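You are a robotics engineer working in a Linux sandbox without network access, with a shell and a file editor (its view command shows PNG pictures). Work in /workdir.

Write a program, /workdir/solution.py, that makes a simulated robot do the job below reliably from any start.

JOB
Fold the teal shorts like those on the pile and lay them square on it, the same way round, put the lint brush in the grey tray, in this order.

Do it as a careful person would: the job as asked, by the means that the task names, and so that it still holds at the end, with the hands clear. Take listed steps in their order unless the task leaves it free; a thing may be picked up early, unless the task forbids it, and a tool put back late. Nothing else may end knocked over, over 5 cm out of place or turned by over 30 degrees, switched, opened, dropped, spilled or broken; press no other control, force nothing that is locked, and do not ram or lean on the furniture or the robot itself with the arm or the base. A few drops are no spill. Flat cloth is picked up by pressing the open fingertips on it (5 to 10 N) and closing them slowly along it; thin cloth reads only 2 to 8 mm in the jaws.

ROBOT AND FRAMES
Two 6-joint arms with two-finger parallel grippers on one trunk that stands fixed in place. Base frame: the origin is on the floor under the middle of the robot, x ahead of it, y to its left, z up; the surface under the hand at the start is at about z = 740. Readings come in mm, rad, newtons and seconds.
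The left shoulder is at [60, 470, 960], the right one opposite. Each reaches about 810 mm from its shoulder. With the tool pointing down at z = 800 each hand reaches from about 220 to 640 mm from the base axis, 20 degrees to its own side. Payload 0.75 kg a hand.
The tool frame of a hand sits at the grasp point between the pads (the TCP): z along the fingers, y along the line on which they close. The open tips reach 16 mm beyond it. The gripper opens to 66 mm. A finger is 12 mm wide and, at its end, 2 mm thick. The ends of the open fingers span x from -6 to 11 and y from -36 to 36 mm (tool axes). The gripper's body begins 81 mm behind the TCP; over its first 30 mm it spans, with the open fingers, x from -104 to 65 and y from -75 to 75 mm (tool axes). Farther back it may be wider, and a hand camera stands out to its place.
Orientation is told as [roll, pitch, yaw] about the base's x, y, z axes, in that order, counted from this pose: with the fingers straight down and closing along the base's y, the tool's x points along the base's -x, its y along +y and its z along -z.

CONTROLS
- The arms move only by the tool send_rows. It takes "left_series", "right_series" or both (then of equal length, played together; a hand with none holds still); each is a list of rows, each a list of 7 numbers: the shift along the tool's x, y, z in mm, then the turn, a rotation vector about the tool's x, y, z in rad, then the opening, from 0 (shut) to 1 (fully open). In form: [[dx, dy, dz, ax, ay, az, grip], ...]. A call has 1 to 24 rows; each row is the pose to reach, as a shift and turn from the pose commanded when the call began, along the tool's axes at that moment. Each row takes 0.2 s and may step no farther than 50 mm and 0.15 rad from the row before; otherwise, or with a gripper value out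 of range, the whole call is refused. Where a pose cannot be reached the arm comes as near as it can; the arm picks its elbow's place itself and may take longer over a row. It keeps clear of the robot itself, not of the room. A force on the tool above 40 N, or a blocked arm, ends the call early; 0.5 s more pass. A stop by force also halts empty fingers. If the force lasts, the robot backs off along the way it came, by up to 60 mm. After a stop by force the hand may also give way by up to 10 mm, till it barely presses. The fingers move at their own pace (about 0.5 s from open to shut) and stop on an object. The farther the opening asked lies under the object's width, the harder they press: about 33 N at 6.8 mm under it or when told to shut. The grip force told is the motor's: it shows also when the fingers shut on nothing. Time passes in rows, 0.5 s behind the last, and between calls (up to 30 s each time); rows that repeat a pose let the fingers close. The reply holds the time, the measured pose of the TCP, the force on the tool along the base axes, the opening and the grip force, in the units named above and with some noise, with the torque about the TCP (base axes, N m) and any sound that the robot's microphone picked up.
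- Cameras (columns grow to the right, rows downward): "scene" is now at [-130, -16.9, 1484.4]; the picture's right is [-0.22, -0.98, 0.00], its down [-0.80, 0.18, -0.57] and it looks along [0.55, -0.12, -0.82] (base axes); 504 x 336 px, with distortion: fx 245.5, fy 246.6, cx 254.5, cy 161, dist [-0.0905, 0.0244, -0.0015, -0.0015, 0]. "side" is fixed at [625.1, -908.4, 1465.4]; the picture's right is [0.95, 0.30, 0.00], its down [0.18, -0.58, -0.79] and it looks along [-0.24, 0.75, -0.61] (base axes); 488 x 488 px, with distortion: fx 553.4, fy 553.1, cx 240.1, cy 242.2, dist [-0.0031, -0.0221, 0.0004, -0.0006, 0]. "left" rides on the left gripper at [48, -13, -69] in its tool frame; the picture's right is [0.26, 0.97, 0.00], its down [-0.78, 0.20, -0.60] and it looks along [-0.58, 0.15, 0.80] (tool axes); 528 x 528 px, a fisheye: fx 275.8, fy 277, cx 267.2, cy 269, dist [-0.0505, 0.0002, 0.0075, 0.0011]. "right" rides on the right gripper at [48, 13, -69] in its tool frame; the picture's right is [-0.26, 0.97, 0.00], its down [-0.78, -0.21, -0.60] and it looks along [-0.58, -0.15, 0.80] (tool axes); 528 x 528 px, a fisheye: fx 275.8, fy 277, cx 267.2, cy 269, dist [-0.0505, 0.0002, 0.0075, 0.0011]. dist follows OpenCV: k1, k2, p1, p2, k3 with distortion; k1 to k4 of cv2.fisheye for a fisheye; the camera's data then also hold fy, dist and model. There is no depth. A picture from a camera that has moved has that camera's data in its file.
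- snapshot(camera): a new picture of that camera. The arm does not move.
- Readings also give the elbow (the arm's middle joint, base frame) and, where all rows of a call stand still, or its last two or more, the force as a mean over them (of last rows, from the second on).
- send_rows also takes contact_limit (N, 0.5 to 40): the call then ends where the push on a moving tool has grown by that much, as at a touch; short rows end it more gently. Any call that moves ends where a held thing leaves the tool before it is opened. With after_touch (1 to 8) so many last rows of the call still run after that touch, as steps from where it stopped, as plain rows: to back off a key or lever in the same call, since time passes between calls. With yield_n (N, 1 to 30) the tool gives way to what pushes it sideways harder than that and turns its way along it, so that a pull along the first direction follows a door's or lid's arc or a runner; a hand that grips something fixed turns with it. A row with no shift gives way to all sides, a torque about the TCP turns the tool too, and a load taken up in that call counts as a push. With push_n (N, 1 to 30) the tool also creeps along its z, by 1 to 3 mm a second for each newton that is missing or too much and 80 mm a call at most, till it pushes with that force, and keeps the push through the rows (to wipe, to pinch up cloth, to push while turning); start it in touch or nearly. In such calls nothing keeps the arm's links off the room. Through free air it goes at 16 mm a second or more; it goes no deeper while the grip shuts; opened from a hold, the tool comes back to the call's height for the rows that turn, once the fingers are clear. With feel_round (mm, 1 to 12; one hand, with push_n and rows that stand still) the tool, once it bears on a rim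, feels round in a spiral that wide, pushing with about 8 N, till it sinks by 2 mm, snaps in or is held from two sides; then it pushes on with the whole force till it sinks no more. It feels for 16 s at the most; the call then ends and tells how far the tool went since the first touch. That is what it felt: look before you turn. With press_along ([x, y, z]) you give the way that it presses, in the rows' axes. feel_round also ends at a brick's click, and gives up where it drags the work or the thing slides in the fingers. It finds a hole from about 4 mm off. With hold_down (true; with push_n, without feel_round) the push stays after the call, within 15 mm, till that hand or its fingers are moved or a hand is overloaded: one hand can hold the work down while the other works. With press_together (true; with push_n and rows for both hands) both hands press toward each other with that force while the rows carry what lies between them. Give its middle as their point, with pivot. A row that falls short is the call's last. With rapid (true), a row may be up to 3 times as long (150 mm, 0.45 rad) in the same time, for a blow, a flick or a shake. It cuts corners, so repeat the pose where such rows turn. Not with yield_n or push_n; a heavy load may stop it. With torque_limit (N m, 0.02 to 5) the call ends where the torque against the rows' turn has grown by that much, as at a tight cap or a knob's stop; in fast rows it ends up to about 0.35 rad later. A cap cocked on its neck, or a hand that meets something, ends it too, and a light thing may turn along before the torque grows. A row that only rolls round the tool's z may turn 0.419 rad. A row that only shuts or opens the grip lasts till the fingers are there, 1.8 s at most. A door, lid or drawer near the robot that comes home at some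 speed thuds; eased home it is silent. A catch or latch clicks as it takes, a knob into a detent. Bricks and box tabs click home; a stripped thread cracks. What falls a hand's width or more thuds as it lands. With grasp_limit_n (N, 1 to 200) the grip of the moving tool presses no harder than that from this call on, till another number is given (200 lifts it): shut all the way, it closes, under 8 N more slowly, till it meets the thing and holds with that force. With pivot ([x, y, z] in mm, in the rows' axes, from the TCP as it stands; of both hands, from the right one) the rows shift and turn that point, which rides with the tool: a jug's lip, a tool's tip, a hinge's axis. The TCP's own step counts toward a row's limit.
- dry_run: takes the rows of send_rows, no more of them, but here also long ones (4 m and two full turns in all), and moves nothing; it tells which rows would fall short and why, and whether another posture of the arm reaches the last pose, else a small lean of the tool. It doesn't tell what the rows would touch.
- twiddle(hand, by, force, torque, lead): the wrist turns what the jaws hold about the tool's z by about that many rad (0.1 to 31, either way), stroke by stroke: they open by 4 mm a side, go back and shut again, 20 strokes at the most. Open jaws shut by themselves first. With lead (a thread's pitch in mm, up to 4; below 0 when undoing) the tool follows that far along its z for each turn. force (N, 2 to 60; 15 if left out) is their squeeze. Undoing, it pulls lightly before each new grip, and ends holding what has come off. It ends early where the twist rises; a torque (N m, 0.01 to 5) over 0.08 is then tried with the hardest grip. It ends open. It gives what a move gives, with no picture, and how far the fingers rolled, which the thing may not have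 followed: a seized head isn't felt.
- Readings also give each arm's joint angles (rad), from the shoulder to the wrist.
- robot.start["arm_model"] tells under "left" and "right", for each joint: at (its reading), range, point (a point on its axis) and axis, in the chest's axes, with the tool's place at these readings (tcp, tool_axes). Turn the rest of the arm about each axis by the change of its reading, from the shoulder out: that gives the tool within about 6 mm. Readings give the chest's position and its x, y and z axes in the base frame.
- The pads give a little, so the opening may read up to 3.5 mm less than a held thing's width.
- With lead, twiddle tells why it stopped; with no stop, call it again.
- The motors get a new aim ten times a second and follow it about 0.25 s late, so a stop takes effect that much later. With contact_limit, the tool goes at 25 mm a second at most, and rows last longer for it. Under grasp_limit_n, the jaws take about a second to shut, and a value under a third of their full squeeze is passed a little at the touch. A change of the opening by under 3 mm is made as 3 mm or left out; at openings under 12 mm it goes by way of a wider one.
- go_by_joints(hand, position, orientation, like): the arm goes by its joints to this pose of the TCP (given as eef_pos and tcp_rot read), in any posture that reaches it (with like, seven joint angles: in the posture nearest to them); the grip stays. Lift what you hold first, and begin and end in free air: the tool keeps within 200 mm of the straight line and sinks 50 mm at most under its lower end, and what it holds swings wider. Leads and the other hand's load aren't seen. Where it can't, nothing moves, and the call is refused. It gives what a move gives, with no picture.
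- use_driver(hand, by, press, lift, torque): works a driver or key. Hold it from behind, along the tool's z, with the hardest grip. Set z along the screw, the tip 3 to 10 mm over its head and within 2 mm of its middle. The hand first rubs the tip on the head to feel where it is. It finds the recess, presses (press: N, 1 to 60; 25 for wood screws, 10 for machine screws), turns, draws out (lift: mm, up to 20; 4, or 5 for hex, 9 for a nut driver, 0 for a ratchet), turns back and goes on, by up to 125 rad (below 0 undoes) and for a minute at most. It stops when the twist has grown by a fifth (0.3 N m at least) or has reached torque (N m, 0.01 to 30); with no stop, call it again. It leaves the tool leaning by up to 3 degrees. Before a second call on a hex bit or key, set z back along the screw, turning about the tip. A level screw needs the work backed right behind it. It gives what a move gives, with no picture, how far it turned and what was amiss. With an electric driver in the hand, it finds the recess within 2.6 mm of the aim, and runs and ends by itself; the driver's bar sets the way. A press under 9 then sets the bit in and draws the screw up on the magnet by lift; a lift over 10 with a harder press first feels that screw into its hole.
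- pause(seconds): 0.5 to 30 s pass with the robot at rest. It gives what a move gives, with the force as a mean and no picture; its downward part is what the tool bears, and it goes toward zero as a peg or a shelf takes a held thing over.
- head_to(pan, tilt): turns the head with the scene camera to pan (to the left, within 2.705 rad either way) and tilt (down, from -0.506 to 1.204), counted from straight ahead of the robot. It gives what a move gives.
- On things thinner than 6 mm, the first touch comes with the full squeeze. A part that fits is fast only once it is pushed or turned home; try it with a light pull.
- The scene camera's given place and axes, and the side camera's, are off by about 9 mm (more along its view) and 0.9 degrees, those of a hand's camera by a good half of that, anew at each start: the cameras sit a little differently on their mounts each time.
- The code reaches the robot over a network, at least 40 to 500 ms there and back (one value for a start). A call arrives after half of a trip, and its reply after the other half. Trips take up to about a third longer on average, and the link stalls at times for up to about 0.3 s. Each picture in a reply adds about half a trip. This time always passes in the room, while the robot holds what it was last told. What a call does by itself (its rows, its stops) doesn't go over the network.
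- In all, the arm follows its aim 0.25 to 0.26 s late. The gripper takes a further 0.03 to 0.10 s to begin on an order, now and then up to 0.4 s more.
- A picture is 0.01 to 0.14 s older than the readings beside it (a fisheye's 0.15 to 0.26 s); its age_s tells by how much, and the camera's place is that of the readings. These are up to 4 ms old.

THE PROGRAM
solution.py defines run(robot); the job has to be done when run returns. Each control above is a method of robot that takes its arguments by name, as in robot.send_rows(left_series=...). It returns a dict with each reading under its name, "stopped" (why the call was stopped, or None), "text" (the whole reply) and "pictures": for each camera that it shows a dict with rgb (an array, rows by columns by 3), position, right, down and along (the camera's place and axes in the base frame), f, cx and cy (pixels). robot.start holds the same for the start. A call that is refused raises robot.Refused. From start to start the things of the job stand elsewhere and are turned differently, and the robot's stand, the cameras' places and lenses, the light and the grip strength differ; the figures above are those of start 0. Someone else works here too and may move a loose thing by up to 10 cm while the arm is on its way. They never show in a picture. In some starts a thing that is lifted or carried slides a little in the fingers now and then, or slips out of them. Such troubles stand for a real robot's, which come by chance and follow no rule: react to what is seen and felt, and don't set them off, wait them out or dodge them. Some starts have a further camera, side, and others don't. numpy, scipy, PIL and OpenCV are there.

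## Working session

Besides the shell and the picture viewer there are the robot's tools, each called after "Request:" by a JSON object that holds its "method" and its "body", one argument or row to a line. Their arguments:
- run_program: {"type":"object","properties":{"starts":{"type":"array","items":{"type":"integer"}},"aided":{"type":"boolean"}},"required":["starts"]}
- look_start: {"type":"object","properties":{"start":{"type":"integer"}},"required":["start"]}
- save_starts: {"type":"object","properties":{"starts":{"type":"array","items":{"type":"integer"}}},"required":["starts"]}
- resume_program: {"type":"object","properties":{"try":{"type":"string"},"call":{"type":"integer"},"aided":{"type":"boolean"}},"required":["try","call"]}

Start 0 reads:
t: 0.0
left_eef_pos: [341.7, 87.0, 983.6]
left_tcp_rot: [0.014, 0.009, -0.005]
left_contact_force: [-0.2, 0.8, -0.3]
left_ft_torque: [0.0, 0.01, -0.01]
left_width: 66.1
left_finger_force: 0.0
left_joint angles: [0.937, 0.433, 0.0, 1.22, 0.0, 1.508, 0.93]
left_elbow: [167.1, 325.0, 1207.9]
right_eef_pos: [374.0, -183.4, 970.3]
right_tcp_rot: [-0.01, 0.01, 0.004]
right_contact_force: [-0.1, -0.1, -0.5]
right_ft_torque: [0.0, 0.01, 0.0]
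right_width: 66.1
right_finger_force: 0.2
right_joint angles: [0.74, 0.262, 0.0, 1.524, 0.0, 1.37, 0.735]
right_elbow: [159.9, -379.0, 1234.1]
chest position: [-0.1, 0.1, 960.0]
chest axes: [[1.0, -0.0004, 0.0], [0.0004, 1.0, 0.0], [0.0, 0.0, 1.0]]
head pan, tilt: [-0.216, 0.969]
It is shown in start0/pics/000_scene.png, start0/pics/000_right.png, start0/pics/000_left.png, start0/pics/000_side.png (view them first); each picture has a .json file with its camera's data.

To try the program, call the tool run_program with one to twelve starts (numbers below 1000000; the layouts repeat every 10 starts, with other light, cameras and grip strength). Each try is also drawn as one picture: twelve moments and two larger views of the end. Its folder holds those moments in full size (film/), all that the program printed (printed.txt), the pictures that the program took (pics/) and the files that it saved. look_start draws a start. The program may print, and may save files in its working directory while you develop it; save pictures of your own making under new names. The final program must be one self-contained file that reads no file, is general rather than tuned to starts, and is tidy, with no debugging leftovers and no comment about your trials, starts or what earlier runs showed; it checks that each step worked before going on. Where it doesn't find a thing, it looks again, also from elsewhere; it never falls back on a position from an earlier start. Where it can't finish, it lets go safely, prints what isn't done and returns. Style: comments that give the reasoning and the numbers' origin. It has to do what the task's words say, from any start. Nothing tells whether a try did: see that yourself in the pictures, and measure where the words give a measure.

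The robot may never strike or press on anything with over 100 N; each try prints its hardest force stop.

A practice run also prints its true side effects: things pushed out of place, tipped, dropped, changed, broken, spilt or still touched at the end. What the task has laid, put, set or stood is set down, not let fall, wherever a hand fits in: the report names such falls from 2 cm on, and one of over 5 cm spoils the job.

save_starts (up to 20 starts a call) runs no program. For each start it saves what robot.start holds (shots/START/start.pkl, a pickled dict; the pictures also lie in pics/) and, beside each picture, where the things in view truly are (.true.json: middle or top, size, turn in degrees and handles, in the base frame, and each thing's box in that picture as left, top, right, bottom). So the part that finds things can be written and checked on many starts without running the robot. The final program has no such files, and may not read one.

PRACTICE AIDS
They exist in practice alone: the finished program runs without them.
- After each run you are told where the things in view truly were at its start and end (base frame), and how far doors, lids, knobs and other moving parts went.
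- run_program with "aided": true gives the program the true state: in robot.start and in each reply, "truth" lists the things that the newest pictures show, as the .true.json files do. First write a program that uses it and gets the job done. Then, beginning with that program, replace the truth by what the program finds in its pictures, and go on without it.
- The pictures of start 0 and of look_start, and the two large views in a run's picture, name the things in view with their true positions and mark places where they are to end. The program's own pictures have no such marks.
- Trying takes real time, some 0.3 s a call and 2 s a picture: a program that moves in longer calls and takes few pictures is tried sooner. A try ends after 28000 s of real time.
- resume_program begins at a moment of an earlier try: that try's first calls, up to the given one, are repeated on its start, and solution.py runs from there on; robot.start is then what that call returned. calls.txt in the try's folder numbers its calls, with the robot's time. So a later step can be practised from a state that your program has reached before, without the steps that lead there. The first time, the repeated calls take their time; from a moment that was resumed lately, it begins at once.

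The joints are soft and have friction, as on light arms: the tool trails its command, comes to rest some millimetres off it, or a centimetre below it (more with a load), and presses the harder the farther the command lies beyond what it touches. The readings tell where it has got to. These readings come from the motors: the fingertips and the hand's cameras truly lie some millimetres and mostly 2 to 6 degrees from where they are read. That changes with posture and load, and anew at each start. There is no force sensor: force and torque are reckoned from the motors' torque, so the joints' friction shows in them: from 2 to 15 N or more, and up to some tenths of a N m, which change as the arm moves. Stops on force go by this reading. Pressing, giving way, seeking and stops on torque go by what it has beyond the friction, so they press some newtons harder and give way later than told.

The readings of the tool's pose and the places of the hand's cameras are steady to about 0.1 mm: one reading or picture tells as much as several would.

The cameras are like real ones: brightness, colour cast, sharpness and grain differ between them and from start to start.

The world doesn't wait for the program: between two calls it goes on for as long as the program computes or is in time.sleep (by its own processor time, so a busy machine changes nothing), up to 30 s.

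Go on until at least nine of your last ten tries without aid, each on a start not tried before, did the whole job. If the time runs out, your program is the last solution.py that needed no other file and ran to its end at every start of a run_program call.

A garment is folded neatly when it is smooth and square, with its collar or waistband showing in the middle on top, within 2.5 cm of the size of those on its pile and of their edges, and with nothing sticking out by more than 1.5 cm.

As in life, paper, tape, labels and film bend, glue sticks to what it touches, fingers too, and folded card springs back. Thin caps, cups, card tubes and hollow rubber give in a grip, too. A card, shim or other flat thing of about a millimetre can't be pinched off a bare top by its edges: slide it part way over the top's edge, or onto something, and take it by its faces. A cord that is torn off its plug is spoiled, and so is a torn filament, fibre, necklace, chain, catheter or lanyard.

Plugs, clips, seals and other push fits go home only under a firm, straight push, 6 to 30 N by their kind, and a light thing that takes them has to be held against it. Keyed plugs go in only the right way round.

```bash
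cd /workdir; ls -laR . | head -50; cat start0/pics/*.json; nproc; free -g; python3 -c "import cv2,scipy,numpy,sys;print(cv2.__version__,scipy.__version__,numpy.__version__,sys.version)"
```

```text
.:
total 16
drwxr-xr-x  4 agent agent 4096 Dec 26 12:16 .
drwxr-xr-x 22 root  root  4096 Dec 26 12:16 ..
drwxr-xr-x  2 agent agent 4096 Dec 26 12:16 pics
drwxr-xr-x  3 agent agent 4096 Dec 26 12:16 start0

./pics:
total 8
drwxr-xr-x 2 agent agent 4096 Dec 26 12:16 .
drwxr-xr-x 4 agent agent 4096 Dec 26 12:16 ..

./start0:
total 12
drwxr-xr-x 3 agent agent 4096 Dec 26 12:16 .
drwxr-xr-x 4 agent agent 4096 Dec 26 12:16 ..
drwxr-xr-x 2 agent agent 4096 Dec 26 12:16 pics

./start0/pics:
total 1268
drwxr-xr-x 2 agent agent   4096 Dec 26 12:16 .
drwxr-xr-x 3 agent agent   4096 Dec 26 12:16 ..
-rw-r--r-- 1 agent agent    269 Jan  1  1970 000_left.json
-rw-r--r-- 1 agent agent 309351 Jan  1  1970 000_left.png
-rw-r--r-- 1 agent agent    275 Jan  1  1970 000_right.json
-rw-r--r-- 1 agent agent 420737 Jan  1  1970 000_right.png
-rw-r--r-- 1 agent agent    277 Jan  1  1970 000_scene.json
-rw-r--r-- 1 agent agent 261225 Jan  1  1970 000_scene.png
-rw-r--r-- 1 agent agent    276 Jan  1  1970 000_side.json
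-rw-r--r-- 1 agent agent 275392 Jan  1  1970 000_side.png
{"position": [295.3, 73.9, 1054.2], "right": [-0.2506, 0.9679, 0.0161], "down": [0.783, 0.193, 0.5913], "along": [0.5692, 0.1608, -0.8063], "f": 275.8, "cx": 267.2, "cy": 269.0, "fy": 277.0, "dist": [-0.0505, 0.0002, 0.0075, 0.0011], "model": "fisheye", "age_s": 0.241}{"position": [327.7, -170.7, 1040.4], "right": [0.2526, 0.9675, -0.0133], "down": [0.7836, -0.1964, 0.5895], "along": [0.5677, -0.1593, -0.8076], "f": 275.8, "cx": 267.2, "cy": 269.0, "fy": 277.0, "dist": [-0.0505, 0.0002, 0.0075, 0.0011], "model": "fisheye", "age_s": 0.209}{"position": [-130.0, -16.9, 1484.4], "right": [-0.2156, -0.9765, 0.0], "down": [-0.8048, 0.1777, -0.5663], "along": [0.553, -0.1221, -0.8242], "f": 245.5, "cx": 254.5, "cy": 161.0, "fy": 246.6, "dist": [-0.0905, 0.0244, -0.0015, -0.0015, 0], "model": "radial", "age_s": 0.016}{"position": [625.1, -908.4, 1465.4], "right": [0.9534, 0.3018, 0.0], "down": [0.1844, -0.5826, -0.7916], "along": [-0.2389, 0.7547, -0.6111], "f": 553.4, "cx": 240.1, "cy": 242.2, "fy": 553.1, "dist": [-0.0031, -0.0221, 0.0004, -0.0006, 0], "model": "radial", "age_s": 0.021}2
               total        used        free      shared  buff/cache   available
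Mem:               3           0           3           0           0           3
Swap:              0           0           0
4.12.0 1.16.1 2.3.5 3.13.15 (main, Aug  5 2026, 12:25:43) [GCC 15.3.0]
```

View /workdir/start0/pics/000_scene.png

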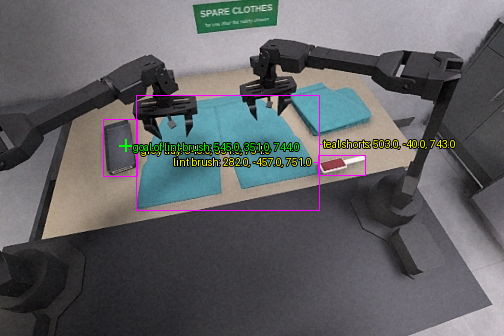

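View /workdir/start0/pics/000_side.png

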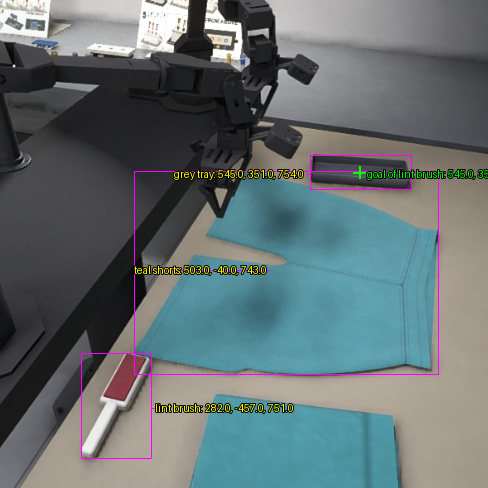

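View /workdir/start0/pics/000_left.png

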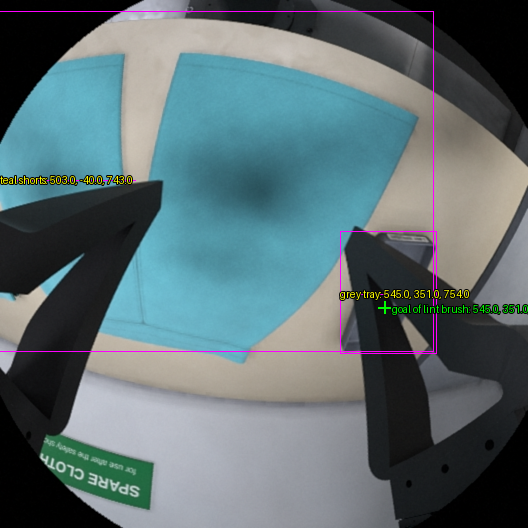

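View /workdir/start0/pics/000_right.png

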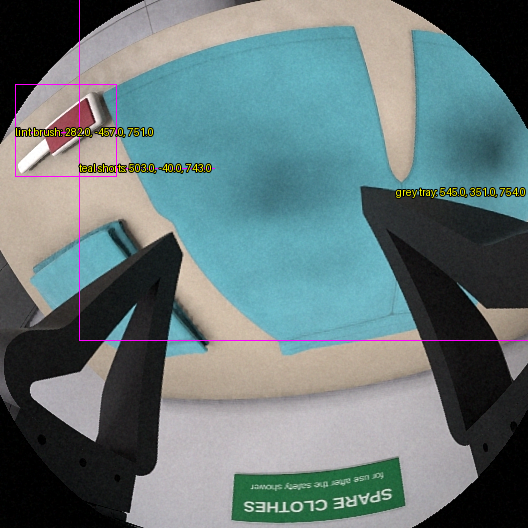

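Request:
{"method": "save_starts", "body": {
  "starts": [0,1,2,3,4,5,6,7,8,9,10,11,12,13,14,15,16,17,18,19]
}}

```text
shots/0: start.pkl, pics/000_scene.true.json, pics/000_right.true.json, pics/000_left.true.json, pics/000_side.true.json
shots/1: start.pkl, pics/000_scene.true.json, pics/000_right.true.json, pics/000_left.true.json, pics/000_side.true.json
shots/2: start.pkl, pics/000_scene.true.json, pics/000_right.true.json, pics/000_left.true.json, pics/000_side.true.json
shots/3: start.pkl, pics/000_scene.true.json, pics/000_right.true.json, pics/000_left.true.json, pics/000_side.true.json
shots/4: start.pkl, pics/000_scene.true.json, pics/000_right.true.json, pics/000_left.true.json, pics/000_side.true.json
shots/5: start.pkl, pics/000_scene.true.json, pics/000_right.true.json, pics/000_left.true.json, pics/000_side.true.json
shots/6: start.pkl, pics/000_scene.true.json, pics/000_right.true.json, pics/000_left.true.json, pics/000_side.true.json
shots/7: start.pkl, pics/000_scene.true.json, pics/000_right.true.json, pics/000_left.true.json, pics/000_side.true.json
shots/8: start.pkl, pics/000_scene.true.json, pics/000_right.true.json, pics/000_left.true.json, pics/000_side.true.json
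shots/9: start.pkl, pics/000_scene.true.json, pics/000_right.true.json, pics/000_left.true.json, pics/000_side.true.json
shots/10: start.pkl, pics/000_scene.true.json, pics/000_right.true.json, pics/000_left.true.json, pics/000_side.true.json
shots/11: start.pkl, pics/000_scene.true.json, pics/000_right.true.json, pics/000_left.true.json, pics/000_side.true.json
shots/12: start.pkl, pics/000_scene.true.json, pics/000_right.true.json, pics/000_left.true.json, pics/000_side.true.json
shots/13: start.pkl, pics/000_scene.true.json, pics/000_right.true.json, pics/000_left.true.json, pics/000_side.true.json
shots/14: start.pkl, pics/000_scene.true.json, pics/000_right.true.json, pics/000_left.true.json, pics/000_side.true.json
shots/15: start.pkl, pics/000_scene.true.json, pics/000_right.true.json, pics/000_left.true.json, pics/000_side.true.json
shots/16: start.pkl, pics/000_scene.true.json, pics/000_right.true.json, pics/000_left.true.json, pics/000_side.true.json
shots/17: start.pkl, pics/000_scene.true.json, pics/000_right.true.json, pics/000_left.true.json, pics/000_side.true.json
shots/18: start.pkl, pics/000_scene.true.json, pics/000_right.true.json, pics/000_left.true.json, pics/000_side.true.json
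shots/19: start.pkl, pics/000_scene.true.json, pics/000_right.true.json, pics/000_left.true.json, pics/000_side.true.json
```

```bash
cd /workdir; ls shots/0 shots/0/pics; for i in 0 1 2; do cat shots/$i/pics/000_scene.true.json; echo; done; python3 -c "
import pickle
s=pickle.load(open('shots/0/start.pkl','rb'))
for k,v in s.items():
    if k=='pictures':
        for c,p in v.items(): print(c,{a:(b if a!='rgb' else b.shape) for a,b in p.items()})
    else: print(k,':',v)
"
```

```text
shots/0:
pics
start.pkl

shots/0/pics:
000_left.json
000_left.png
000_left.true.json
000_right.json
000_right.png
000_right.true.json
000_scene.json
000_scene.png
000_scene.true.json
000_side.json
000_side.png
000_side.true.json
{"time_s": 0.0, "things": [{"name": "teal shorts", "centre": [503.0, -40.0, 743.0], "corners": [[265.0, -357.0, 746.0], [744.0, -239.0, 747.0], [744.0, 154.0, 751.0], [265.0, 277.0, 746.0]], "top_z": 758.0, "own_corners": [[265.0, 277.0, 746.0], [265.0, -357.0, 746.0], [744.0, -239.0, 747.0], [744.0, 154.0, 751.0]], "lies_open": 1.0, "neck": [745.0, -40.0, 742.0], "box": [136, 95, 319, 210]}, {"name": "lint brush", "centre": [282.0, -457.0, 751.0], "size": [185.0, 46.0, 22.0], "yaw": -87.0, "tilt": 0, "foot_top_z": [740.0, 762.0], "box": [318, 155, 365, 175]}, {"name": "spare tray", "top": [545.0, 351.0, 744.0], "size": [94.0, 234.0], "yaw": -80.0}, {"name": "grey tray", "centre": [545.0, 351.0, 754.0], "size": [100.0, 240.0, 28.0], "yaw": -80.0, "tilt": 0, "foot_top_z": [740.0, 768.0], "box": [103, 119, 137, 176]}]}
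{"time_s": 0.0, "things": [{"name": "teal shorts", "centre": [453.0, 110.0, 743.0], "corners": [[215.0, -207.0, 746.0], [695.0, -88.0, 747.0], [694.0, 305.0, 751.0], [215.0, 427.0, 746.0]], "top_z": 758.0, "own_corners": [[215.0, 427.0, 746.0], [215.0, -207.0, 746.0], [695.0, -88.0, 747.0], [694.0, 305.0, 751.0]], "lies_open": 1.0, "neck": [695.0, 110.0, 742.0], "box": [121, 30, 342, 160]}, {"name": "lint brush", "centre": [264.0, -344.0, 751.0], "size": [185.0, 46.0, 22.0], "yaw": -124.0, "tilt": 0, "foot_top_z": [740.0, 762.0], "box": [357, 125, 418, 165]}, {"name": "spare tray", "top": [380.0, 541.0, 744.0], "size": [94.0, 234.0], "yaw": -61.0}, {"name": "grey tray", "centre": [380.0, 541.0, 754.0], "size": [100.0, 240.0, 28.0], "yaw": -61.0, "tilt": 0, "foot_top_z": [740.0, 768.0], "box": [75, 65, 124, 136]}]}
{"time_s": 0.0, "things": [{"name": "teal shorts", "centre": [453.0, 10.0, 743.0], "corners": [[215.0, -307.0, 746.0], [695.0, -188.0, 747.0], [694.0, 205.0, 751.0], [215.0, 327.0, 746.0]], "top_z": 758.0, "own_corners": [[215.0, 327.0, 746.0], [215.0, -307.0, 746.0], [695.0, -188.0, 747.0], [694.0, 205.0, 751.0]], "lies_open": 1.0, "neck": [695.0, 10.0, 742.0], "box": [142, 123, 354, 235]}, {"name": "lint brush", "centre": [245.0, -437.0, 751.0], "size": [185.0, 46.0, 22.0], "yaw": -101.0, "tilt": 0, "foot_top_z": [740.0, 762.0], "box": [362, 212, 423, 233]}, {"name": "spare tray", "top": [333.0, 407.0, 744.0], "size": [94.0, 234.0], "yaw": -78.0}, {"name": "grey tray", "centre": [333.0, 407.0, 754.0], "size": [100.0, 240.0, 28.0], "yaw": -78.0, "tilt": 0, "foot_top_z": [740.0, 768.0], "box": [105, 166, 144, 235]}]}
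stopped : None
text : t: 0.0
left_eef_pos: [341.7, 87.0, 983.6]
left_tcp_rot: [0.014, 0.009, -0.005]
left_contact_force: [-0.2, 0.8, -0.3]
left_ft_torque: [0.0, 0.01, -0.01]
left_width: 66.1
left_finger_force: 0.0
left_joint angles: [0.937, 0.433, 0.0, 1.22, 0.0, 1.508, 0.93]
left_elbow: [167.1, 325.0, 1207.9]
right_eef_pos: [374.0, -183.4, 970.3]
right_tcp_rot: [-0.01, 0.01, 0.004]
right_contact_force: [-0.1, -0.1, -0.5]
right_ft_torque: [0.0, 0.01, 0.0]
right_width: 66.1
right_finger_force: 0.2
right_joint angles: [0.74, 0.262, 0.0, 1.524, 0.0, 1.37, 0.735]
right_elbow: [159.9, -379.0, 1234.1]
chest position: [-0.1, 0.1, 960.0]
chest axes: [[1.0, -0.0004, 0.0], [0.0004, 1.0, 0.0], [0.0, 0.0, 1.0]]
head pan, tilt: [-0.216, 0.969]
t : 0.0
left_eef_pos : [341.7, 87.0, 983.6]
left_tcp_rot : [0.014, 0.009, -0.005]
left_contact_force : [-0.2, 0.8, -0.3]
left_ft_torque : [0.0, 0.01, -0.01]
left_width : 66.1
left_finger_force : 0.0
left_joint angles : [0.937, 0.433, 0.0, 1.22, 0.0, 1.508, 0.93]
left_elbow : [167.1, 325.0, 1207.9]
right_eef_pos : [374.0, -183.4, 970.3]
right_tcp_rot : [-0.01, 0.01, 0.004]
right_contact_force : [-0.1, -0.1, -0.5]
right_ft_torque : [0.0, 0.01, 0.0]
right_width : 66.1
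right_finger_force : 0.2
right_joint angles : [0.74, 0.262, 0.0, 1.524, 0.0, 1.37, 0.735]
right_elbow : [159.9, -379.0, 1234.1]
chest position : [-0.1, 0.1, 960.0]
chest axes : [[1.0, -0.0004, 0.0], [0.0004, 1.0, 0.0], [0.0, 0.0, 1.0]]
head pan, tilt : [-0.216, 0.969]
scene {'position': array([-130. ,  -16.9, 1484.4]), 'right': array([-0.2156, -0.9765,  0.    ]), 'down': array([-0.8048,  0.1777, -0.5663]), 'along': array([ 0.553 , -0.1221, -0.8242]), 'f': 245.5, 'cx': 254.5, 'cy': 161.0, 'fy': 246.6, 'dist': array([-0.0905,  0.0244, -0.0015, -0.0015,  0.    ]), 'model': 'radial', 'age_s': 0.016, 'rgb': (336, 504, 3)}
right {'position': array([ 327.7, -170.7, 1040.4]), 'right': array([ 0.2526,  0.9675, -0.0133]), 'down': array([ 0.7836, -0.1964,  0.5895]), 'along': array([ 0.5677, -0.1593, -0.8076]), 'f': 275.8, 'cx': 267.2, 'cy': 269.0, 'fy': 277.0, 'dist': array([-0.0505,  0.0002,  0.0075,  0.0011]), 'model': 'fisheye', 'age_s': 0.209, 'rgb': (528, 528, 3)}
left {'position': array([ 295.3,   73.9, 1054.2]), 'right': array([-0.2506,  0.9679,  0.0161]), 'down': array([0.783 , 0.193 , 0.5913]), 'along': array([ 0.5692,  0.1608, -0.8063]), 'f': 275.8, 'cx': 267.2, 'cy': 269.0, 'fy': 277.0, 'dist': array([-0.0505,  0.0002,  0.0075,  0.0011]), 'model': 'fisheye', 'age_s': 0.241, 'rgb': (528, 528, 3)}
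side {'position': array([ 625.1, -908.4, 1465.4]), 'right': array([0.9534, 0.3018, 0.    ]), 'down': array([ 0.1844, -0.5826, -0.7916]), 'along': array([-0.2389,  0.7547, -0.6111]), 'f': 553.4, 'cx': 240.1, 'cy': 242.2, 'fy': 553.1, 'dist': array([-0.0031, -0.0221,  0.0004, -0.0006,  0.    ]), 'model': 'radial', 'age_s': 0.021, 'rgb': (488, 488, 3)}
arm_model : {'left': {'at': [0.93707, 0.43197, 0.0, 1.21964, -0.00035, 1.50727, 0.93061], 'range': [[-3.05433, 3.05433], [-1.81514, 1.22173], [0.0, 0.0], [0.03491, 3.10669], [-3.05433, 3.05433], [-1.8326, 2.19911], [-3.05433, 3.05433]], 'point': [[60.0, 470.0, -48.0], [60.0, 470.0, 0.0], [60.0, 470.0, 0.0], [166.4, 325.2, 247.5], [284.4, 164.5, 231.4], [343.4, 84.2, 223.3], [342.4, 85.7, 118.6]], 'axis': [[0.0, 0.0, -1.0], [0.8059, 0.5921, 0.0], [0.0, 0.0, 0.0], [0.8059, 0.5921, 0.0], [-0.5902, 0.8032, 0.0807], [0.8059, 0.5921, 0.0004], [0.0099, -0.0142, 0.9999]], 'slides': [False, False, False, False, False, False, False], 'tcp': [341.5, 87.1, 23.6], 'tool_axes': [[-0.9999, 0.0056, 0.0092], [0.0057, 0.9999, 0.0141], [-0.0091, 0.0142, -0.9999]]}, 'right': {'at': [0.73985, 0.2625, 0.0, 1.52437, 0.0, 1.37008, 0.73531], 'range': [[-3.05433, 3.05433], [-1.81514, 1.22173], [0.0, 0.0], [0.03491, 3.10669], [-3.05433, 3.05433], [-1.8326, 2.19911], [-3.05433, 3.05433]], 'point': [[60.0, -470.0, -48.0], [60.0, -470.0, 0.0], [60.0, -470.0, 0.0], [160.0, -378.7, 274.3], [304.3, -247.1, 231.4], [376.4, -181.2, 209.9], [375.2, -182.3, 105.2]], 'axis': [[0.0, 0.0, 1.0], [-0.6741, 0.7386, 0.0], [0.0, 0.0, 0.0], [-0.6741, 0.7386, 0.0], [0.7214, 0.6585, -0.2144], [-0.6741, 0.7386, 0.0001], [-0.0114, -0.0103, -0.9999]], 'slides': [False, False, False, False, False, False, False], 'tcp': [374.2, -183.3, 10.2], 'tool_axes': [[-0.9999, -0.0035, 0.0106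], [-0.0037, 0.9999, -0.0103], [-0.0106, -0.0103, -0.9999]]}}
```

```bash
cd /workdir; mkdir -p dev; cat > dev/mont.py <<'E'
import sys,cv2,numpy as np
def mont(files,out,cols=3,scale=1.0,labels=None):
    ims=[cv2.imread(f) if isinstance(f,str) else f for f in files]
    h=max(i.shape[0] for i in ims);w=max(i.shape[1] for i in ims)
    rows=(len(ims)+cols-1)//cols
    M=np.zeros((rows*h,cols*w,3),np.uint8)
    for k,i in enumerate(ims):
        r,c=divmod(k,cols);M[r*h:r*h+i.shape[0],c*w:c*w+i.shape[1]]=i
        lab=labels[k] if labels else (files[k][-28:] if isinstance(files[k],str) else str(k))
        cv2.putText(M,lab,(c*w+3,r*h+14),0,0.45,(0,255,255),1)
    if scale!=1: M=cv2.resize(M,None,fx=scale,fy=scale,interpolation=cv2.INTER_AREA if scale<1 else cv2.INTER_CUBIC)
    cv2.imwrite(out,M)
if __name__=='__main__':
    mont(sys.argv[4:],sys.argv[1],int(sys.argv[2]),float(sys.argv[3]))
E
python3 dev/mont.py dev/m.png 3 1 shots/{0,1,2,3,4,5,6,7,8,9,10,11}/pics/000_scene.png; python3 dev/mont.py dev/m2.png 4 0.9 shots/{0,1,2,3,4,5,6,7,8,9,10,11}/pics/000_side.png
```

```text
(no output)
```

View /workdir/dev/m.png

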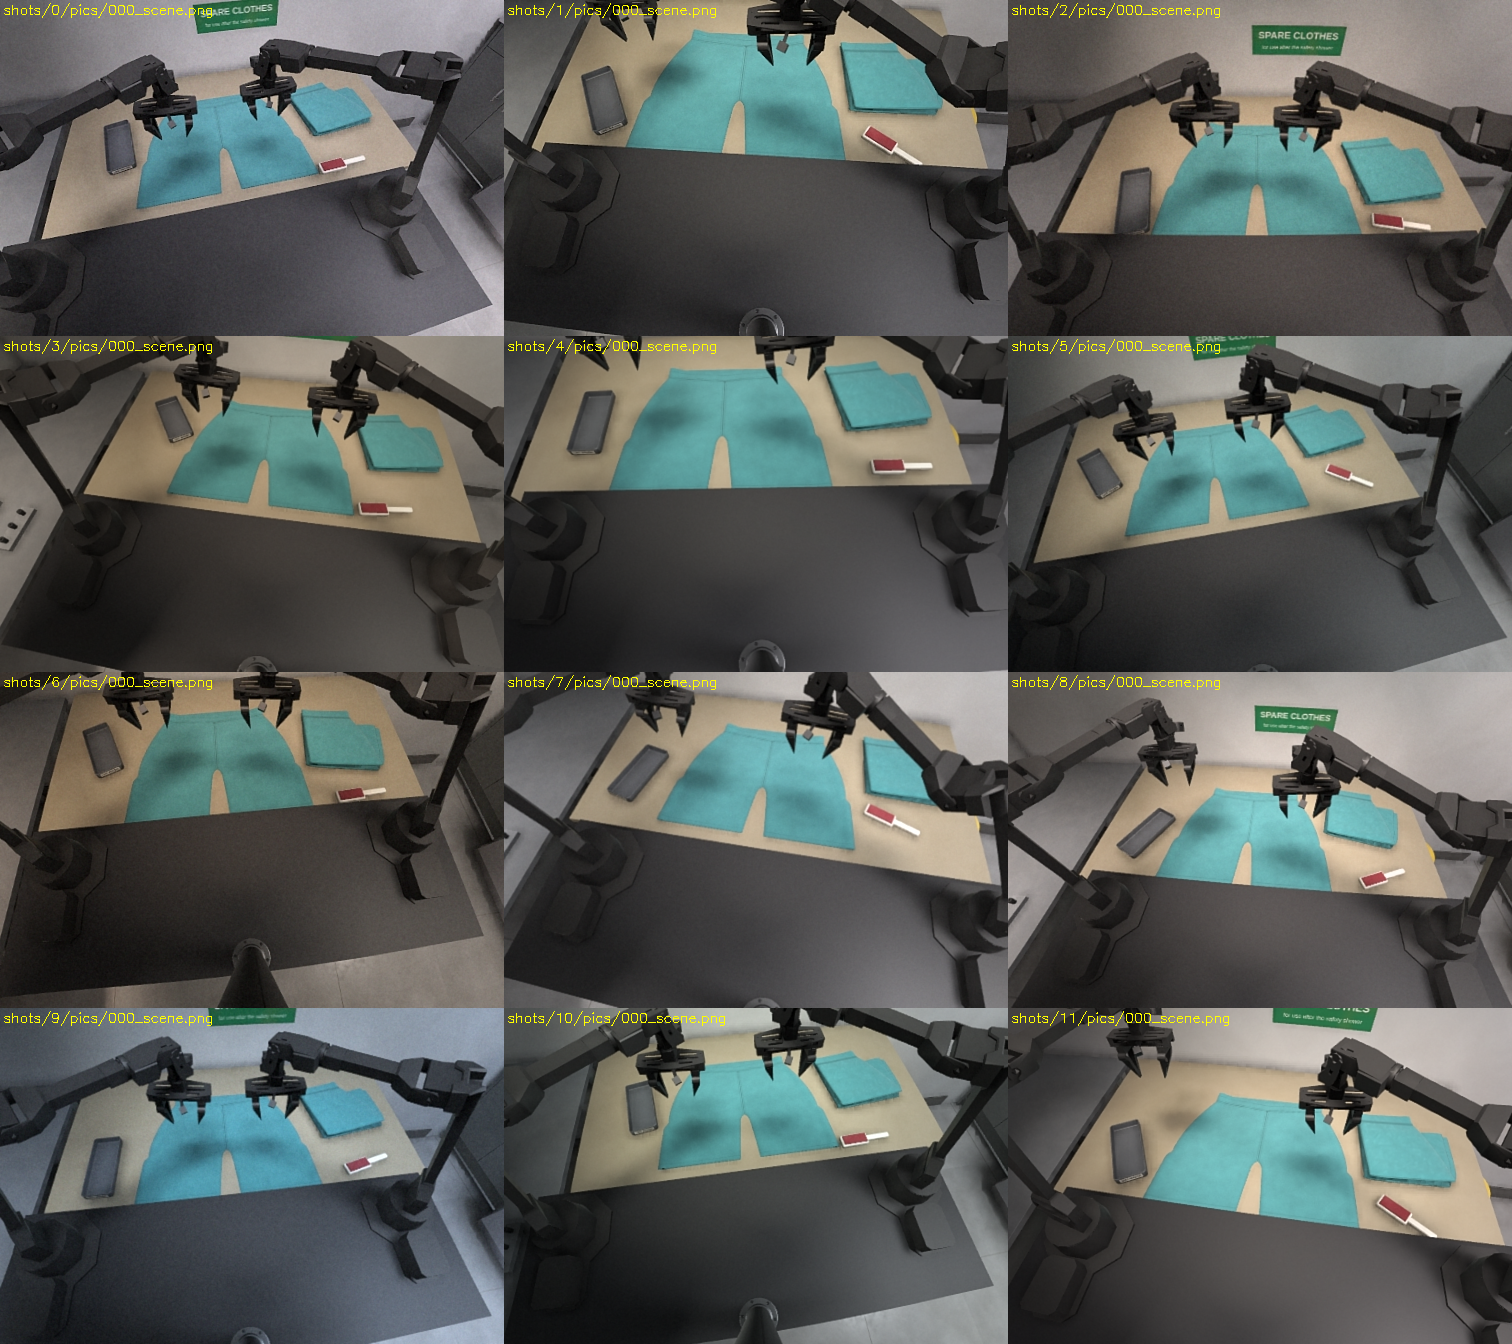

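View /workdir/dev/m2.png

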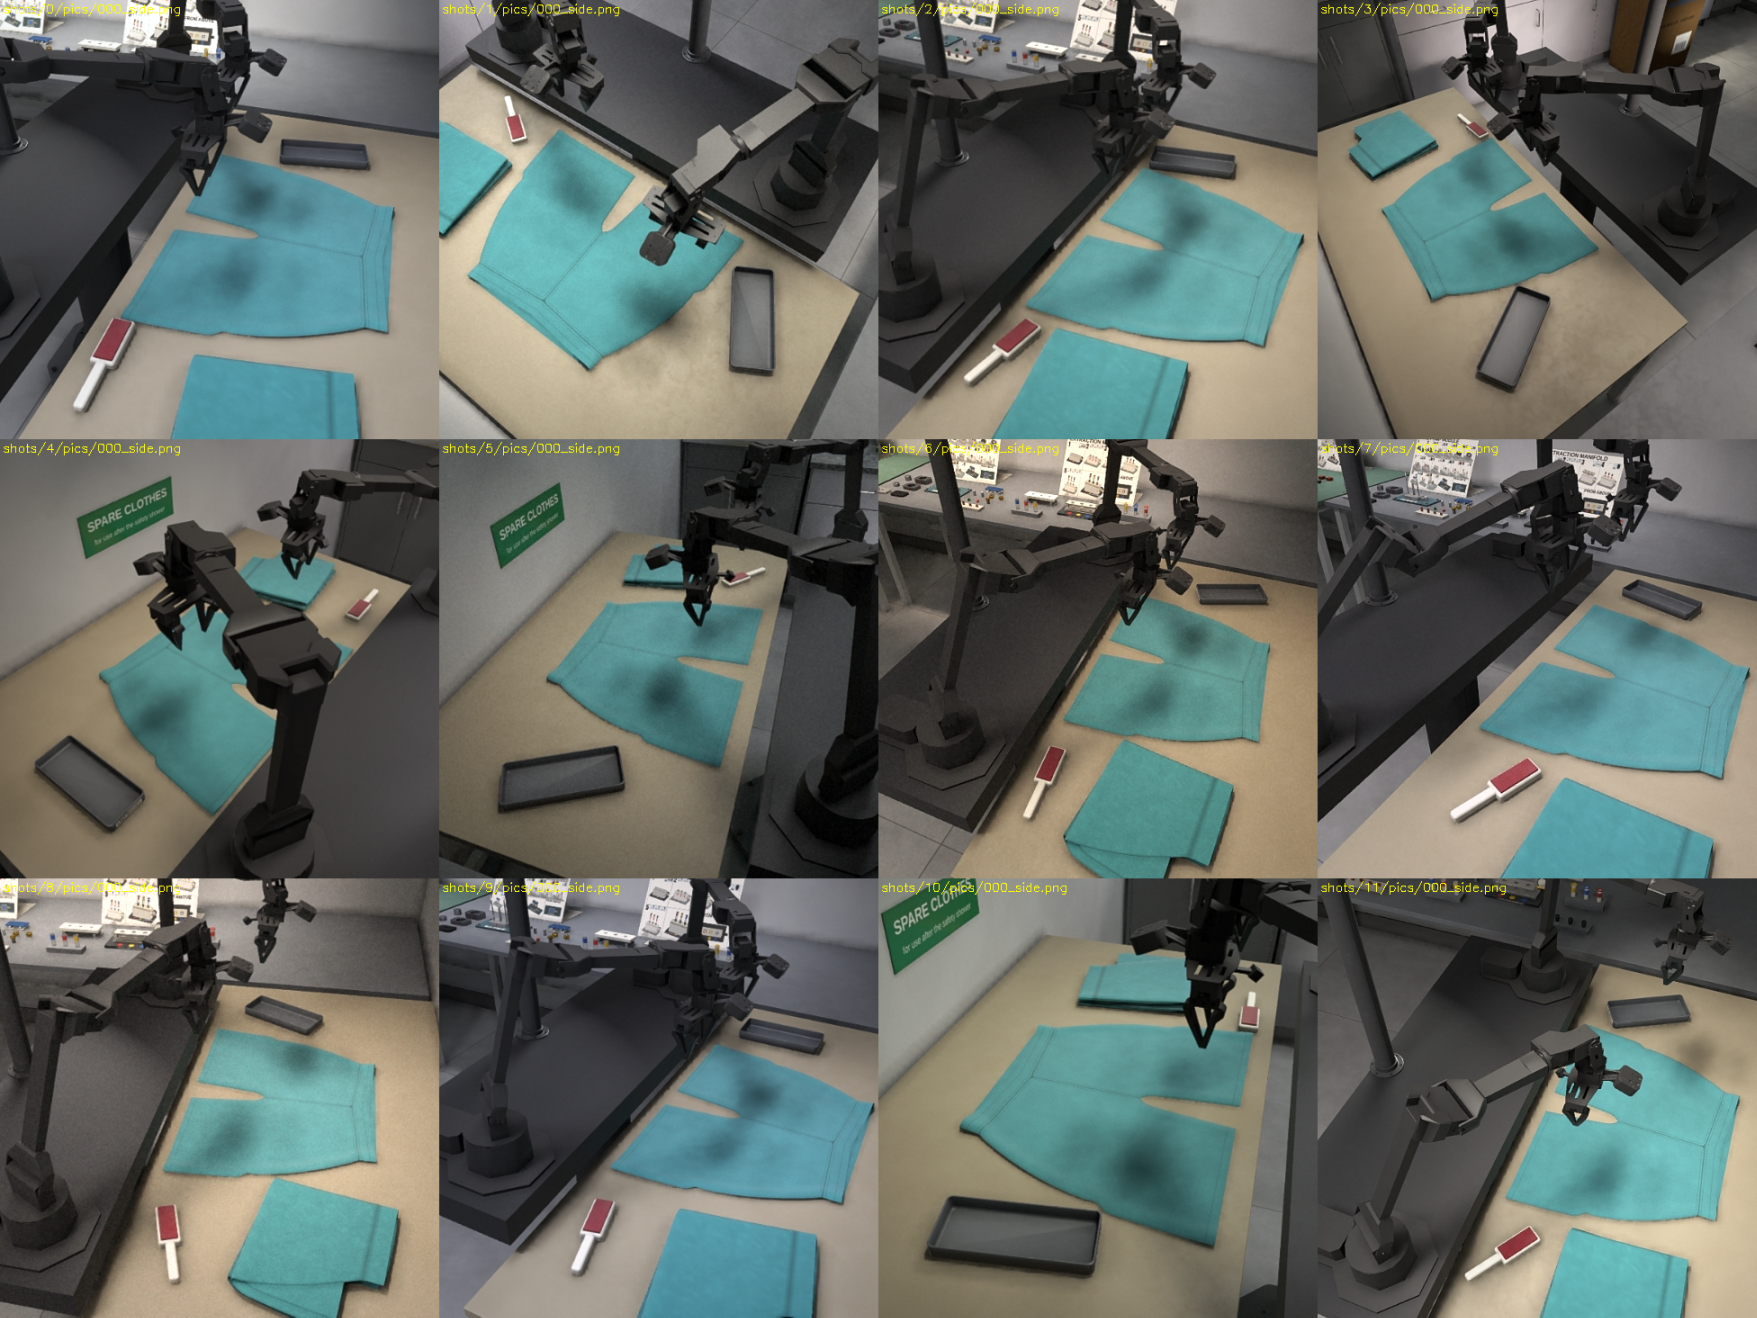

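```bash
cd /workdir; python3 -c "
import json,pickle
for i in range(20):
    s=pickle.load(open(f'shots/{i}/start.pkl','rb'))
    T={}
    for c in s['pictures']:
        for t in json.load(open(f'shots/{i}/pics/000_{c}.true.json'))['things']: T[t['name']]=t
    print(i,list(s['pictures']),s['pictures']['scene']['position'],s['pictures']['scene']['f'],s['head pan, tilt'],s['left_eef_pos'],s['right_eef_pos'])
    for n,t in T.items(): print('    ',n,t.get('centre',t.get('top')),t.get('yaw'),t.get('size'),t.get('own_corners',''))
"
```

```text
0 ['scene', 'right', 'left', 'side'] [-130.   -16.9 1484.4] 245.5 [-0.216, 0.969] [341.7, 87.0, 983.6] [374.0, -183.4, 970.3]
     teal shorts [503.0, -40.0, 743.0] None None [[265.0, 277.0, 746.0], [265.0, -357.0, 746.0], [744.0, -239.0, 747.0], [744.0, 154.0, 751.0]]
     lint brush [282.0, -457.0, 751.0] -87.0 [185.0, 46.0, 22.0] 
     spare tray [545.0, 351.0, 744.0] -80.0 [94.0, 234.0] 
     grey tray [545.0, 351.0, 754.0] -80.0 [100.0, 240.0, 28.0] 
1 ['scene', 'right', 'left', 'side'] [-141.7    4.3 1471.9] 290.7 [0.065, 1.143] [400.5, 335.6, 997.0] [287.4, -24.7, 1054.1]
     teal shorts [453.0, 110.0, 743.0] None None [[215.0, 427.0, 746.0], [215.0, -207.0, 746.0], [695.0, -88.0, 747.0], [694.0, 305.0, 751.0]]
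     lint brush [264.0, -344.0, 751.0] -124.0 [185.0, 46.0, 22.0] 
     spare tray [380.0, 541.0, 744.0] -61.0 [94.0, 234.0] 
     grey tray [380.0, 541.0, 754.0] -61.0 [100.0, 240.0, 28.0] 
2 ['scene', 'right', 'left', 'side'] [-1.2120e+02 -2.0000e-01  1.4931e+03] 273.5 [-0.003, 0.864] [331.2, 122.3, 1026.3] [334.2, -111.1, 1015.1]
     teal shorts [453.0, 10.0, 743.0] None None [[215.0, 327.0, 746.0], [215.0, -307.0, 746.0], [695.0, -188.0, 747.0], [694.0, 205.0, 751.0]]
     lint brush [245.0, -437.0, 751.0] -101.0 [185.0, 46.0, 22.0] 
     spare tray [333.0, 407.0, 744.0] -78.0 [94.0, 234.0] 
     grey tray [333.0, 407.0, 754.0] -78.0 [100.0, 240.0, 28.0] 
3 ['scene', 'right', 'left', 'side'] [-133.3   11.1 1480. ] 253.8 [0.148, 1.028] [369.1, 196.0, 1035.6] [335.7, -107.4, 1029.7]
     teal shorts [503.0, 60.0, 743.0] None None [[265.0, 377.0, 746.0], [265.0, -257.0, 746.0], [745.0, -138.0, 747.0], [744.0, 255.0, 751.0]]
     lint brush [298.0, -362.0, 751.0] -84.0 [185.0, 46.0, 22.0] 
     spare tray [609.0, 457.0, 744.0] -57.0 [94.0, 234.0] 
4 ['scene', 'right', 'left', 'side'] [-1.4030e+02 -1.0000e+00  1.4729e+03] 296.1 [-0.016, 1.127] [374.8, 294.6, 1049.4] [344.6, -71.8, 1025.7]
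     teal shorts [453.0, 110.0, 743.0] None None [[215.0, 427.0, 746.0], [215.0, -207.0, 746.0], [694.0, -89.0, 747.0], [694.0, 304.0, 751.0]]
     lint brush [282.0, -419.0, 751.0] -90.0 [185.0, 46.0, 22.0] 
     spare tray [467.0, 529.0, 744.0] -90.0 [94.0, 234.0] 
     grey tray [467.0, 529.0, 754.0] -90.0 [100.0, 240.0, 28.0] 
5 ['scene', 'right', 'left', 'side'] [-131.5  -14.  1482.3] 247.0 [-0.185, 0.997] [374.1, 184.3, 991.2] [338.1, -100.6, 1040.3]
     teal shorts [503.0, 60.0, 743.0] None None [[265.0, 377.0, 746.0], [265.0, -257.0, 746.0], [744.0, -139.0, 747.0], [744.0, 254.0, 751.0]]
     lint brush [354.0, -441.0, 751.0] -128.0 [185.0, 46.0, 22.0] 
     spare tray [560.0, 508.0, 744.0] -60.0 [94.0, 234.0] 
     grey tray [560.0, 508.0, 754.0] -60.0 [100.0, 240.0, 28.0] 
6 ['scene', 'right', 'left', 'side'] [-144.5   -6.3 1469.9] 243.5 [-0.103, 1.173] [367.6, 197.0, 1008.8] [340.3, -90.4, 1007.6]
     teal shorts [453.0, 60.0, 743.0] None None [[215.0, 377.0, 746.0], [215.0, -257.0, 746.0], [694.0, -139.0, 747.0], [694.0, 254.0, 751.0]]
     lint brush [250.0, -435.0, 751.0] -86.0 [185.0, 46.0, 22.0] 
     spare tray [540.0, 489.0, 744.0] -68.0 [94.0, 234.0] 
     grey tray [540.0, 489.0, 754.0] -68.0 [100.0, 240.0, 28.0] 
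     folded teal shorts [500.0, -438.0, 764.0] -95.0 [317.0, 278.0, 16.0] 
7 ['scene', 'right', 'left', 'side'] [-134.9   12.5 1478.5] 273.1 [0.171, 1.045] [368.2, 336.3, 1030.2] [353.1, -22.2, 1035.5]
     teal shorts [503.0, 110.0, 743.0] None None [[265.0, 427.0, 746.0], [265.0, -207.0, 746.0], [744.0, -89.0, 747.0], [744.0, 304.0, 751.0]]
     lint brush [387.0, -326.0, 751.0] -112.0 [185.0, 46.0, 22.0] 
     spare tray [441.0, 556.0, 744.0] -104.0 [94.0, 234.0] 
     grey tray [441.0, 556.0, 754.0] -104.0 [100.0, 240.0, 28.0] 
8 ['scene', 'right', 'left', 'side'] [-124.4    7.  1489.2] 232.6 [0.084, 0.909] [373.1, 295.2, 1068.4] [282.1, -61.6, 1067.1]
     teal shorts [453.0, 110.0, 743.0] None None [[215.0, 427.0, 746.0], [215.0, -207.0, 746.0], [695.0, -88.0, 747.0], [694.0, 305.0, 751.0]]
     lint brush [285.0, -400.0, 751.0] -69.0 [185.0, 46.0, 22.0] 
     spare tray [408.0, 530.0, 744.0] -116.0 [94.0, 234.0] 
     grey tray [408.0, 530.0, 754.0] -116.0 [100.0, 240.0, 28.0] 
9 ['scene', 'right', 'left', 'side'] [-131.8  -11.4 1481.4] 246.7 [-0.152, 1.007] [335.8, 107.1, 994.8] [328.9, -126.6, 992.3]
     teal shorts [453.0, 10.0, 743.0] None None [[215.0, 327.0, 746.0], [215.0, -307.0, 746.0], [694.0, -189.0, 747.0], [694.0, 204.0, 751.0]]
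     lint brush [284.0, -496.0, 751.0] -77.0 [185.0, 46.0, 22.0] 
     spare tray [377.0, 450.0, 744.0] -90.0 [94.0, 234.0] 
     grey tray [377.0, 450.0, 754.0] -90.0 [100.0, 240.0, 28.0] 
10 ['scene', 'right', 'left', 'side'] [-138.   -10.1 1471.7] 249.6 [-0.147, 1.105] [331.4, 121.9, 1018.6] [320.9, -146.8, 1052.7]
     teal shorts [503.0, -40.0, 743.0] None None [[265.0, 277.0, 746.0], [265.0, -357.0, 746.0], [744.0, -239.0, 747.0], [744.0, 154.0, 751.0]]
     lint brush [282.0, -457.0, 751.0] -87.0 [185.0, 46.0, 22.0] 
     spare tray [545.0, 351.0, 744.0] -80.0 [94.0, 234.0] 
     grey tray [545.0, 351.0, 754.0] -80.0 [100.0, 240.0, 28.0] 
11 ['scene', 'right', 'left', 'side'] [-129.2   11.6 1484.3] 285.8 [0.148, 0.97] [430.9, 381.2, 1040.6] [343.6, -75.2, 995.2]
     teal shorts [453.0, 110.0, 743.0] None None [[215.0, 427.0, 746.0], [215.0, -207.0, 746.0], [694.0, -89.0, 747.0], [694.0, 304.0, 751.0]]
     lint brush [264.0, -344.0, 751.0] -124.0 [185.0, 46.0, 22.0] 
     spare tray [380.0, 541.0, 744.0] -61.0 [94.0, 234.0] 
     grey tray [380.0, 541.0, 754.0] -61.0 [100.0, 240.0, 28.0] 
     folded teal shorts [524.0, -376.0, 748.0] -88.0 [317.0, 278.0, 16.0] 
12 ['scene', 'right', 'left', 'side'] [-133.2   -5.4 1479.5] 228.8 [-0.073, 1.033] [311.2, 167.8, 1049.0] [388.1, -149.4, 946.0]
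     teal shorts [453.0, 10.0, 743.0] None None [[215.0, 327.0, 746.0], [215.0, -307.0, 746.0], [694.0, -189.0, 747.0], [694.0, 204.0, 751.0]]
     lint brush [245.0, -437.0, 751.0] -101.0 [185.0, 46.0, 22.0] 
     spare tray [333.0, 407.0, 744.0] -78.0 [94.0, 234.0] 
     grey tray [333.0, 407.0, 754.0] -78.0 [100.0, 240.0, 28.0] 
     folded teal shorts [462.0, -480.0, 748.0] -84.0 [317.0, 278.0, 16.0] 
13 ['scene', 'right', 'left', 'side'] [-127.     3.2 1485.9] 252.4 [0.04, 0.951] [345.0, 235.9, 1045.3] [333.7, -113.1, 1026.9]
     teal shorts [503.0, 60.0, 743.0] None None [[265.0, 377.0, 746.0], [265.0, -257.0, 746.0], [745.0, -138.0, 747.0], [744.0, 255.0, 751.0]]
     lint brush [298.0, -362.0, 751.0] -84.0 [185.0, 46.0, 22.0] 
     spare tray [609.0, 457.0, 744.0] -57.0 [94.0, 234.0] 
14 ['scene', 'right', 'left', 'side'] [-127.3    6.4 1485.8] 288.0 [0.079, 0.951] [363.4, 253.8, 984.6] [348.9, -43.1, 992.4]
     teal shorts [453.0, 110.0, 743.0] None None [[215.0, 427.0, 746.0], [215.0, -207.0, 746.0], [694.0, -89.0, 747.0], [694.0, 304.0, 751.0]]
     lint brush [282.0, -419.0, 751.0] -90.0 [185.0, 46.0, 22.0] 
     spare tray [467.0, 529.0, 744.0] -90.0 [94.0, 234.0] 
     grey tray [467.0, 529.0, 754.0] -90.0 [100.0, 240.0, 28.0] 
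15 ['scene', 'right', 'left', 'side'] [-113.9    6.3 1499.6] 243.7 [0.068, 0.768] [366.7, 198.4, 969.1] [272.9, -93.7, 1053.1]
     teal shorts [503.0, 60.0, 743.0] None None [[265.0, 377.0, 746.0], [265.0, -257.0, 746.0], [744.0, -139.0, 747.0], [744.0, 254.0, 751.0]]
     lint brush [354.0, -441.0, 751.0] -128.0 [185.0, 46.0, 22.0] 
     spare tray [560.0, 508.0, 744.0] -60.0 [94.0, 234.0] 
     grey tray [560.0, 508.0, 754.0] -60.0 [100.0, 240.0, 28.0] 
16 ['scene', 'right', 'left', 'side'] [-119.   -12.4 1497.7] 246.0 [-0.14, 0.812] [427.8, 279.1, 989.2] [267.7, -107.9, 1060.8]
     teal shorts [453.0, 60.0, 743.0] None None [[215.0, 377.0, 746.0], [215.0, -257.0, 746.0], [695.0, -138.0, 747.0], [694.0, 255.0, 751.0]]
     lint brush [250.0, -435.0, 751.0] -86.0 [185.0, 46.0, 22.0] 
     spare tray [540.0, 490.0, 744.0] -68.0 [94.0, 234.0] 
     grey tray [540.0, 490.0, 754.0] -68.0 [100.0, 240.0, 28.0] 
17 ['scene', 'right', 'left', 'side'] [-124.5   17.6 1491.2] 245.4 [0.209, 0.887] [394.5, 281.5, 1005.6] [283.7, -52.9, 1073.8]
     teal shorts [503.0, 110.0, 743.0] None None [[265.0, 427.0, 746.0], [265.0, -207.0, 746.0], [745.0, -88.0, 747.0], [744.0, 305.0, 751.0]]
     lint brush [388.0, -326.0, 751.0] -112.0 [185.0, 46.0, 22.0] 
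     spare tray [441.0, 556.0, 744.0] -104.0 [94.0, 234.0] 
     grey tray [441.0, 556.0, 754.0] -104.0 [100.0, 240.0, 28.0] 
18 ['scene', 'right', 'left', 'side'] [-136.5   10.9 1476.9] 222.7 [0.152, 1.07] [372.4, 262.2, 983.4] [350.9, -37.1, 1009.2]
     teal shorts [453.0, 110.0, 743.0] None None [[215.0, 427.0, 746.0], [215.0, -207.0, 746.0], [694.0, -89.0, 747.0], [694.0, 304.0, 751.0]]
     lint brush [285.0, -400.0, 751.0] -69.0 [185.0, 46.0, 22.0] 
     spare tray [408.0, 530.0, 744.0] -116.0 [94.0, 234.0] 
     grey tray [408.0, 530.0, 754.0] -116.0 [100.0, 240.0, 28.0] 
19 ['scene', 'right', 'left', 'side'] [-141.4   -8.1 1472.5] 289.1 [-0.124, 1.134] [322.4, 144.7, 1055.4] [380.4, -170.4, 993.5]
     teal shorts [453.0, 10.0, 743.0] None None [[215.0, 327.0, 746.0], [215.0, -307.0, 746.0], [694.0, -189.0, 747.0], [694.0, 204.0, 751.0]]
     lint brush [284.0, -496.0, 751.0] -77.0 [185.0, 46.0, 22.0] 
     spare tray [377.0, 450.0, 744.0] -90.0 [94.0, 234.0] 
     folded teal shorts [565.0, -494.0, 748.0] -80.0 [317.0, 278.0, 16.0] 
     grey tray [377.0, 450.0, 754.0] -90.0 [100.0, 240.0, 28.0] 
```

```bash
cd /workdir; cat > dev/cam.py <<'E'
import numpy as np,cv2,json,pickle
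def project(c,P):
    P=np.asarray(P,float);d=P-np.asarray(c['position'],float)
    x=d@np.asarray(c['right']);y=d@np.asarray(c['down']);z=d@np.asarray(c['along'])
    k=c['dist']
    if c['model']=='fisheye':
        r=np.hypot(x,y)+1e-9;t=np.arctan2(r,z);t2=t*t
        td=t*(1+t2*(k[0]+t2*(k[1]+t2*(k[2]+t2*k[3]))))
        u=x/r*td;v=y/r*td;ok=t<1.15
    else:
        ok=z>1;z=np.maximum(z,1);a=x/z;b=y/z;r2=a*a+b*b
        g=1+r2*(k[0]+r2*(k[1]+r2*k[4]))
        u=a*g+2*k[2]*a*b+k[3]*(r2+2*a*a);v=b*g+k[2]*(r2+2*b*b)+2*k[3]*a*b
        ok&=r2<3
    return np.stack([np.where(ok,c['f']*u+c['cx'],-1e4),np.where(ok,c['fy']*v+c['cy'],-1e4)],-1)
def ortho(c,z=742,x0=150,x1=850,y0=-750,y1=750,res=1.0,grid=True):
    xs=np.arange(x1,x0,-res);ys=np.arange(y1,y0,-res)
    X,Y=np.meshgrid(xs,ys,indexing='ij')
    uv=project(c,np.stack([X,Y,np.full_like(X,z)],-1)).astype(np.float32)
    im=cv2.remap(np.ascontiguousarray(c['rgb'][...,::-1]),uv[...,0],uv[...,1],cv2.INTER_CUBIC)
    if grid:
        for x in range(int(np.ceil(x0/100)*100),int(x1),100):
            r=int((x1-x)/res);cv2.putText(im,str(x),(0,r),0,0.4,(0,255,255))
            for y in range(int(np.ceil(y0/100)*100),int(y1),100):
                cv2.drawMarker(im,(int((y1-y)/res),r),(0,255,255),cv2.MARKER_CROSS,5)
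        for y in range(int(np.ceil(y0/100)*100),int(y1),100):
            cv2.putText(im,str(y),(int((y1-y)/res),im.shape[0]-3),0,0.4,(0,255,255))
    return im
def load(f):
    c=json.load(open(f[:-4]+'.json'));c['rgb']=cv2.imread(f)[...,::-1];return c
E
cd dev; python3 -c "
from cam import *
from mont import mont
ims=[]
for i,cn in [(6,'side'),(8,'side'),(3,'side'),(4,'scene'),(11,'scene'),(2,'scene')]:
    c=load(f'../shots/{i}/pics/000_{cn}.png');ims.append(ortho(c,760,280,780,-720,-120,1.0))
mont(ims,'m.png',3)
ims=[cv2.resize(cv2.imread(f'../shots/{i}/pics/000_side.png')[a:a+200,b:b+240],None,fx=3.5,fy=3.5,interpolation=cv2.INTER_CUBIC) for i,a,b in[(6,288,190),(8,288,240),(3,80,0),(4,70,220)]]
mont(ims,'m2.png',2)
"
```

```text
(no output)
```

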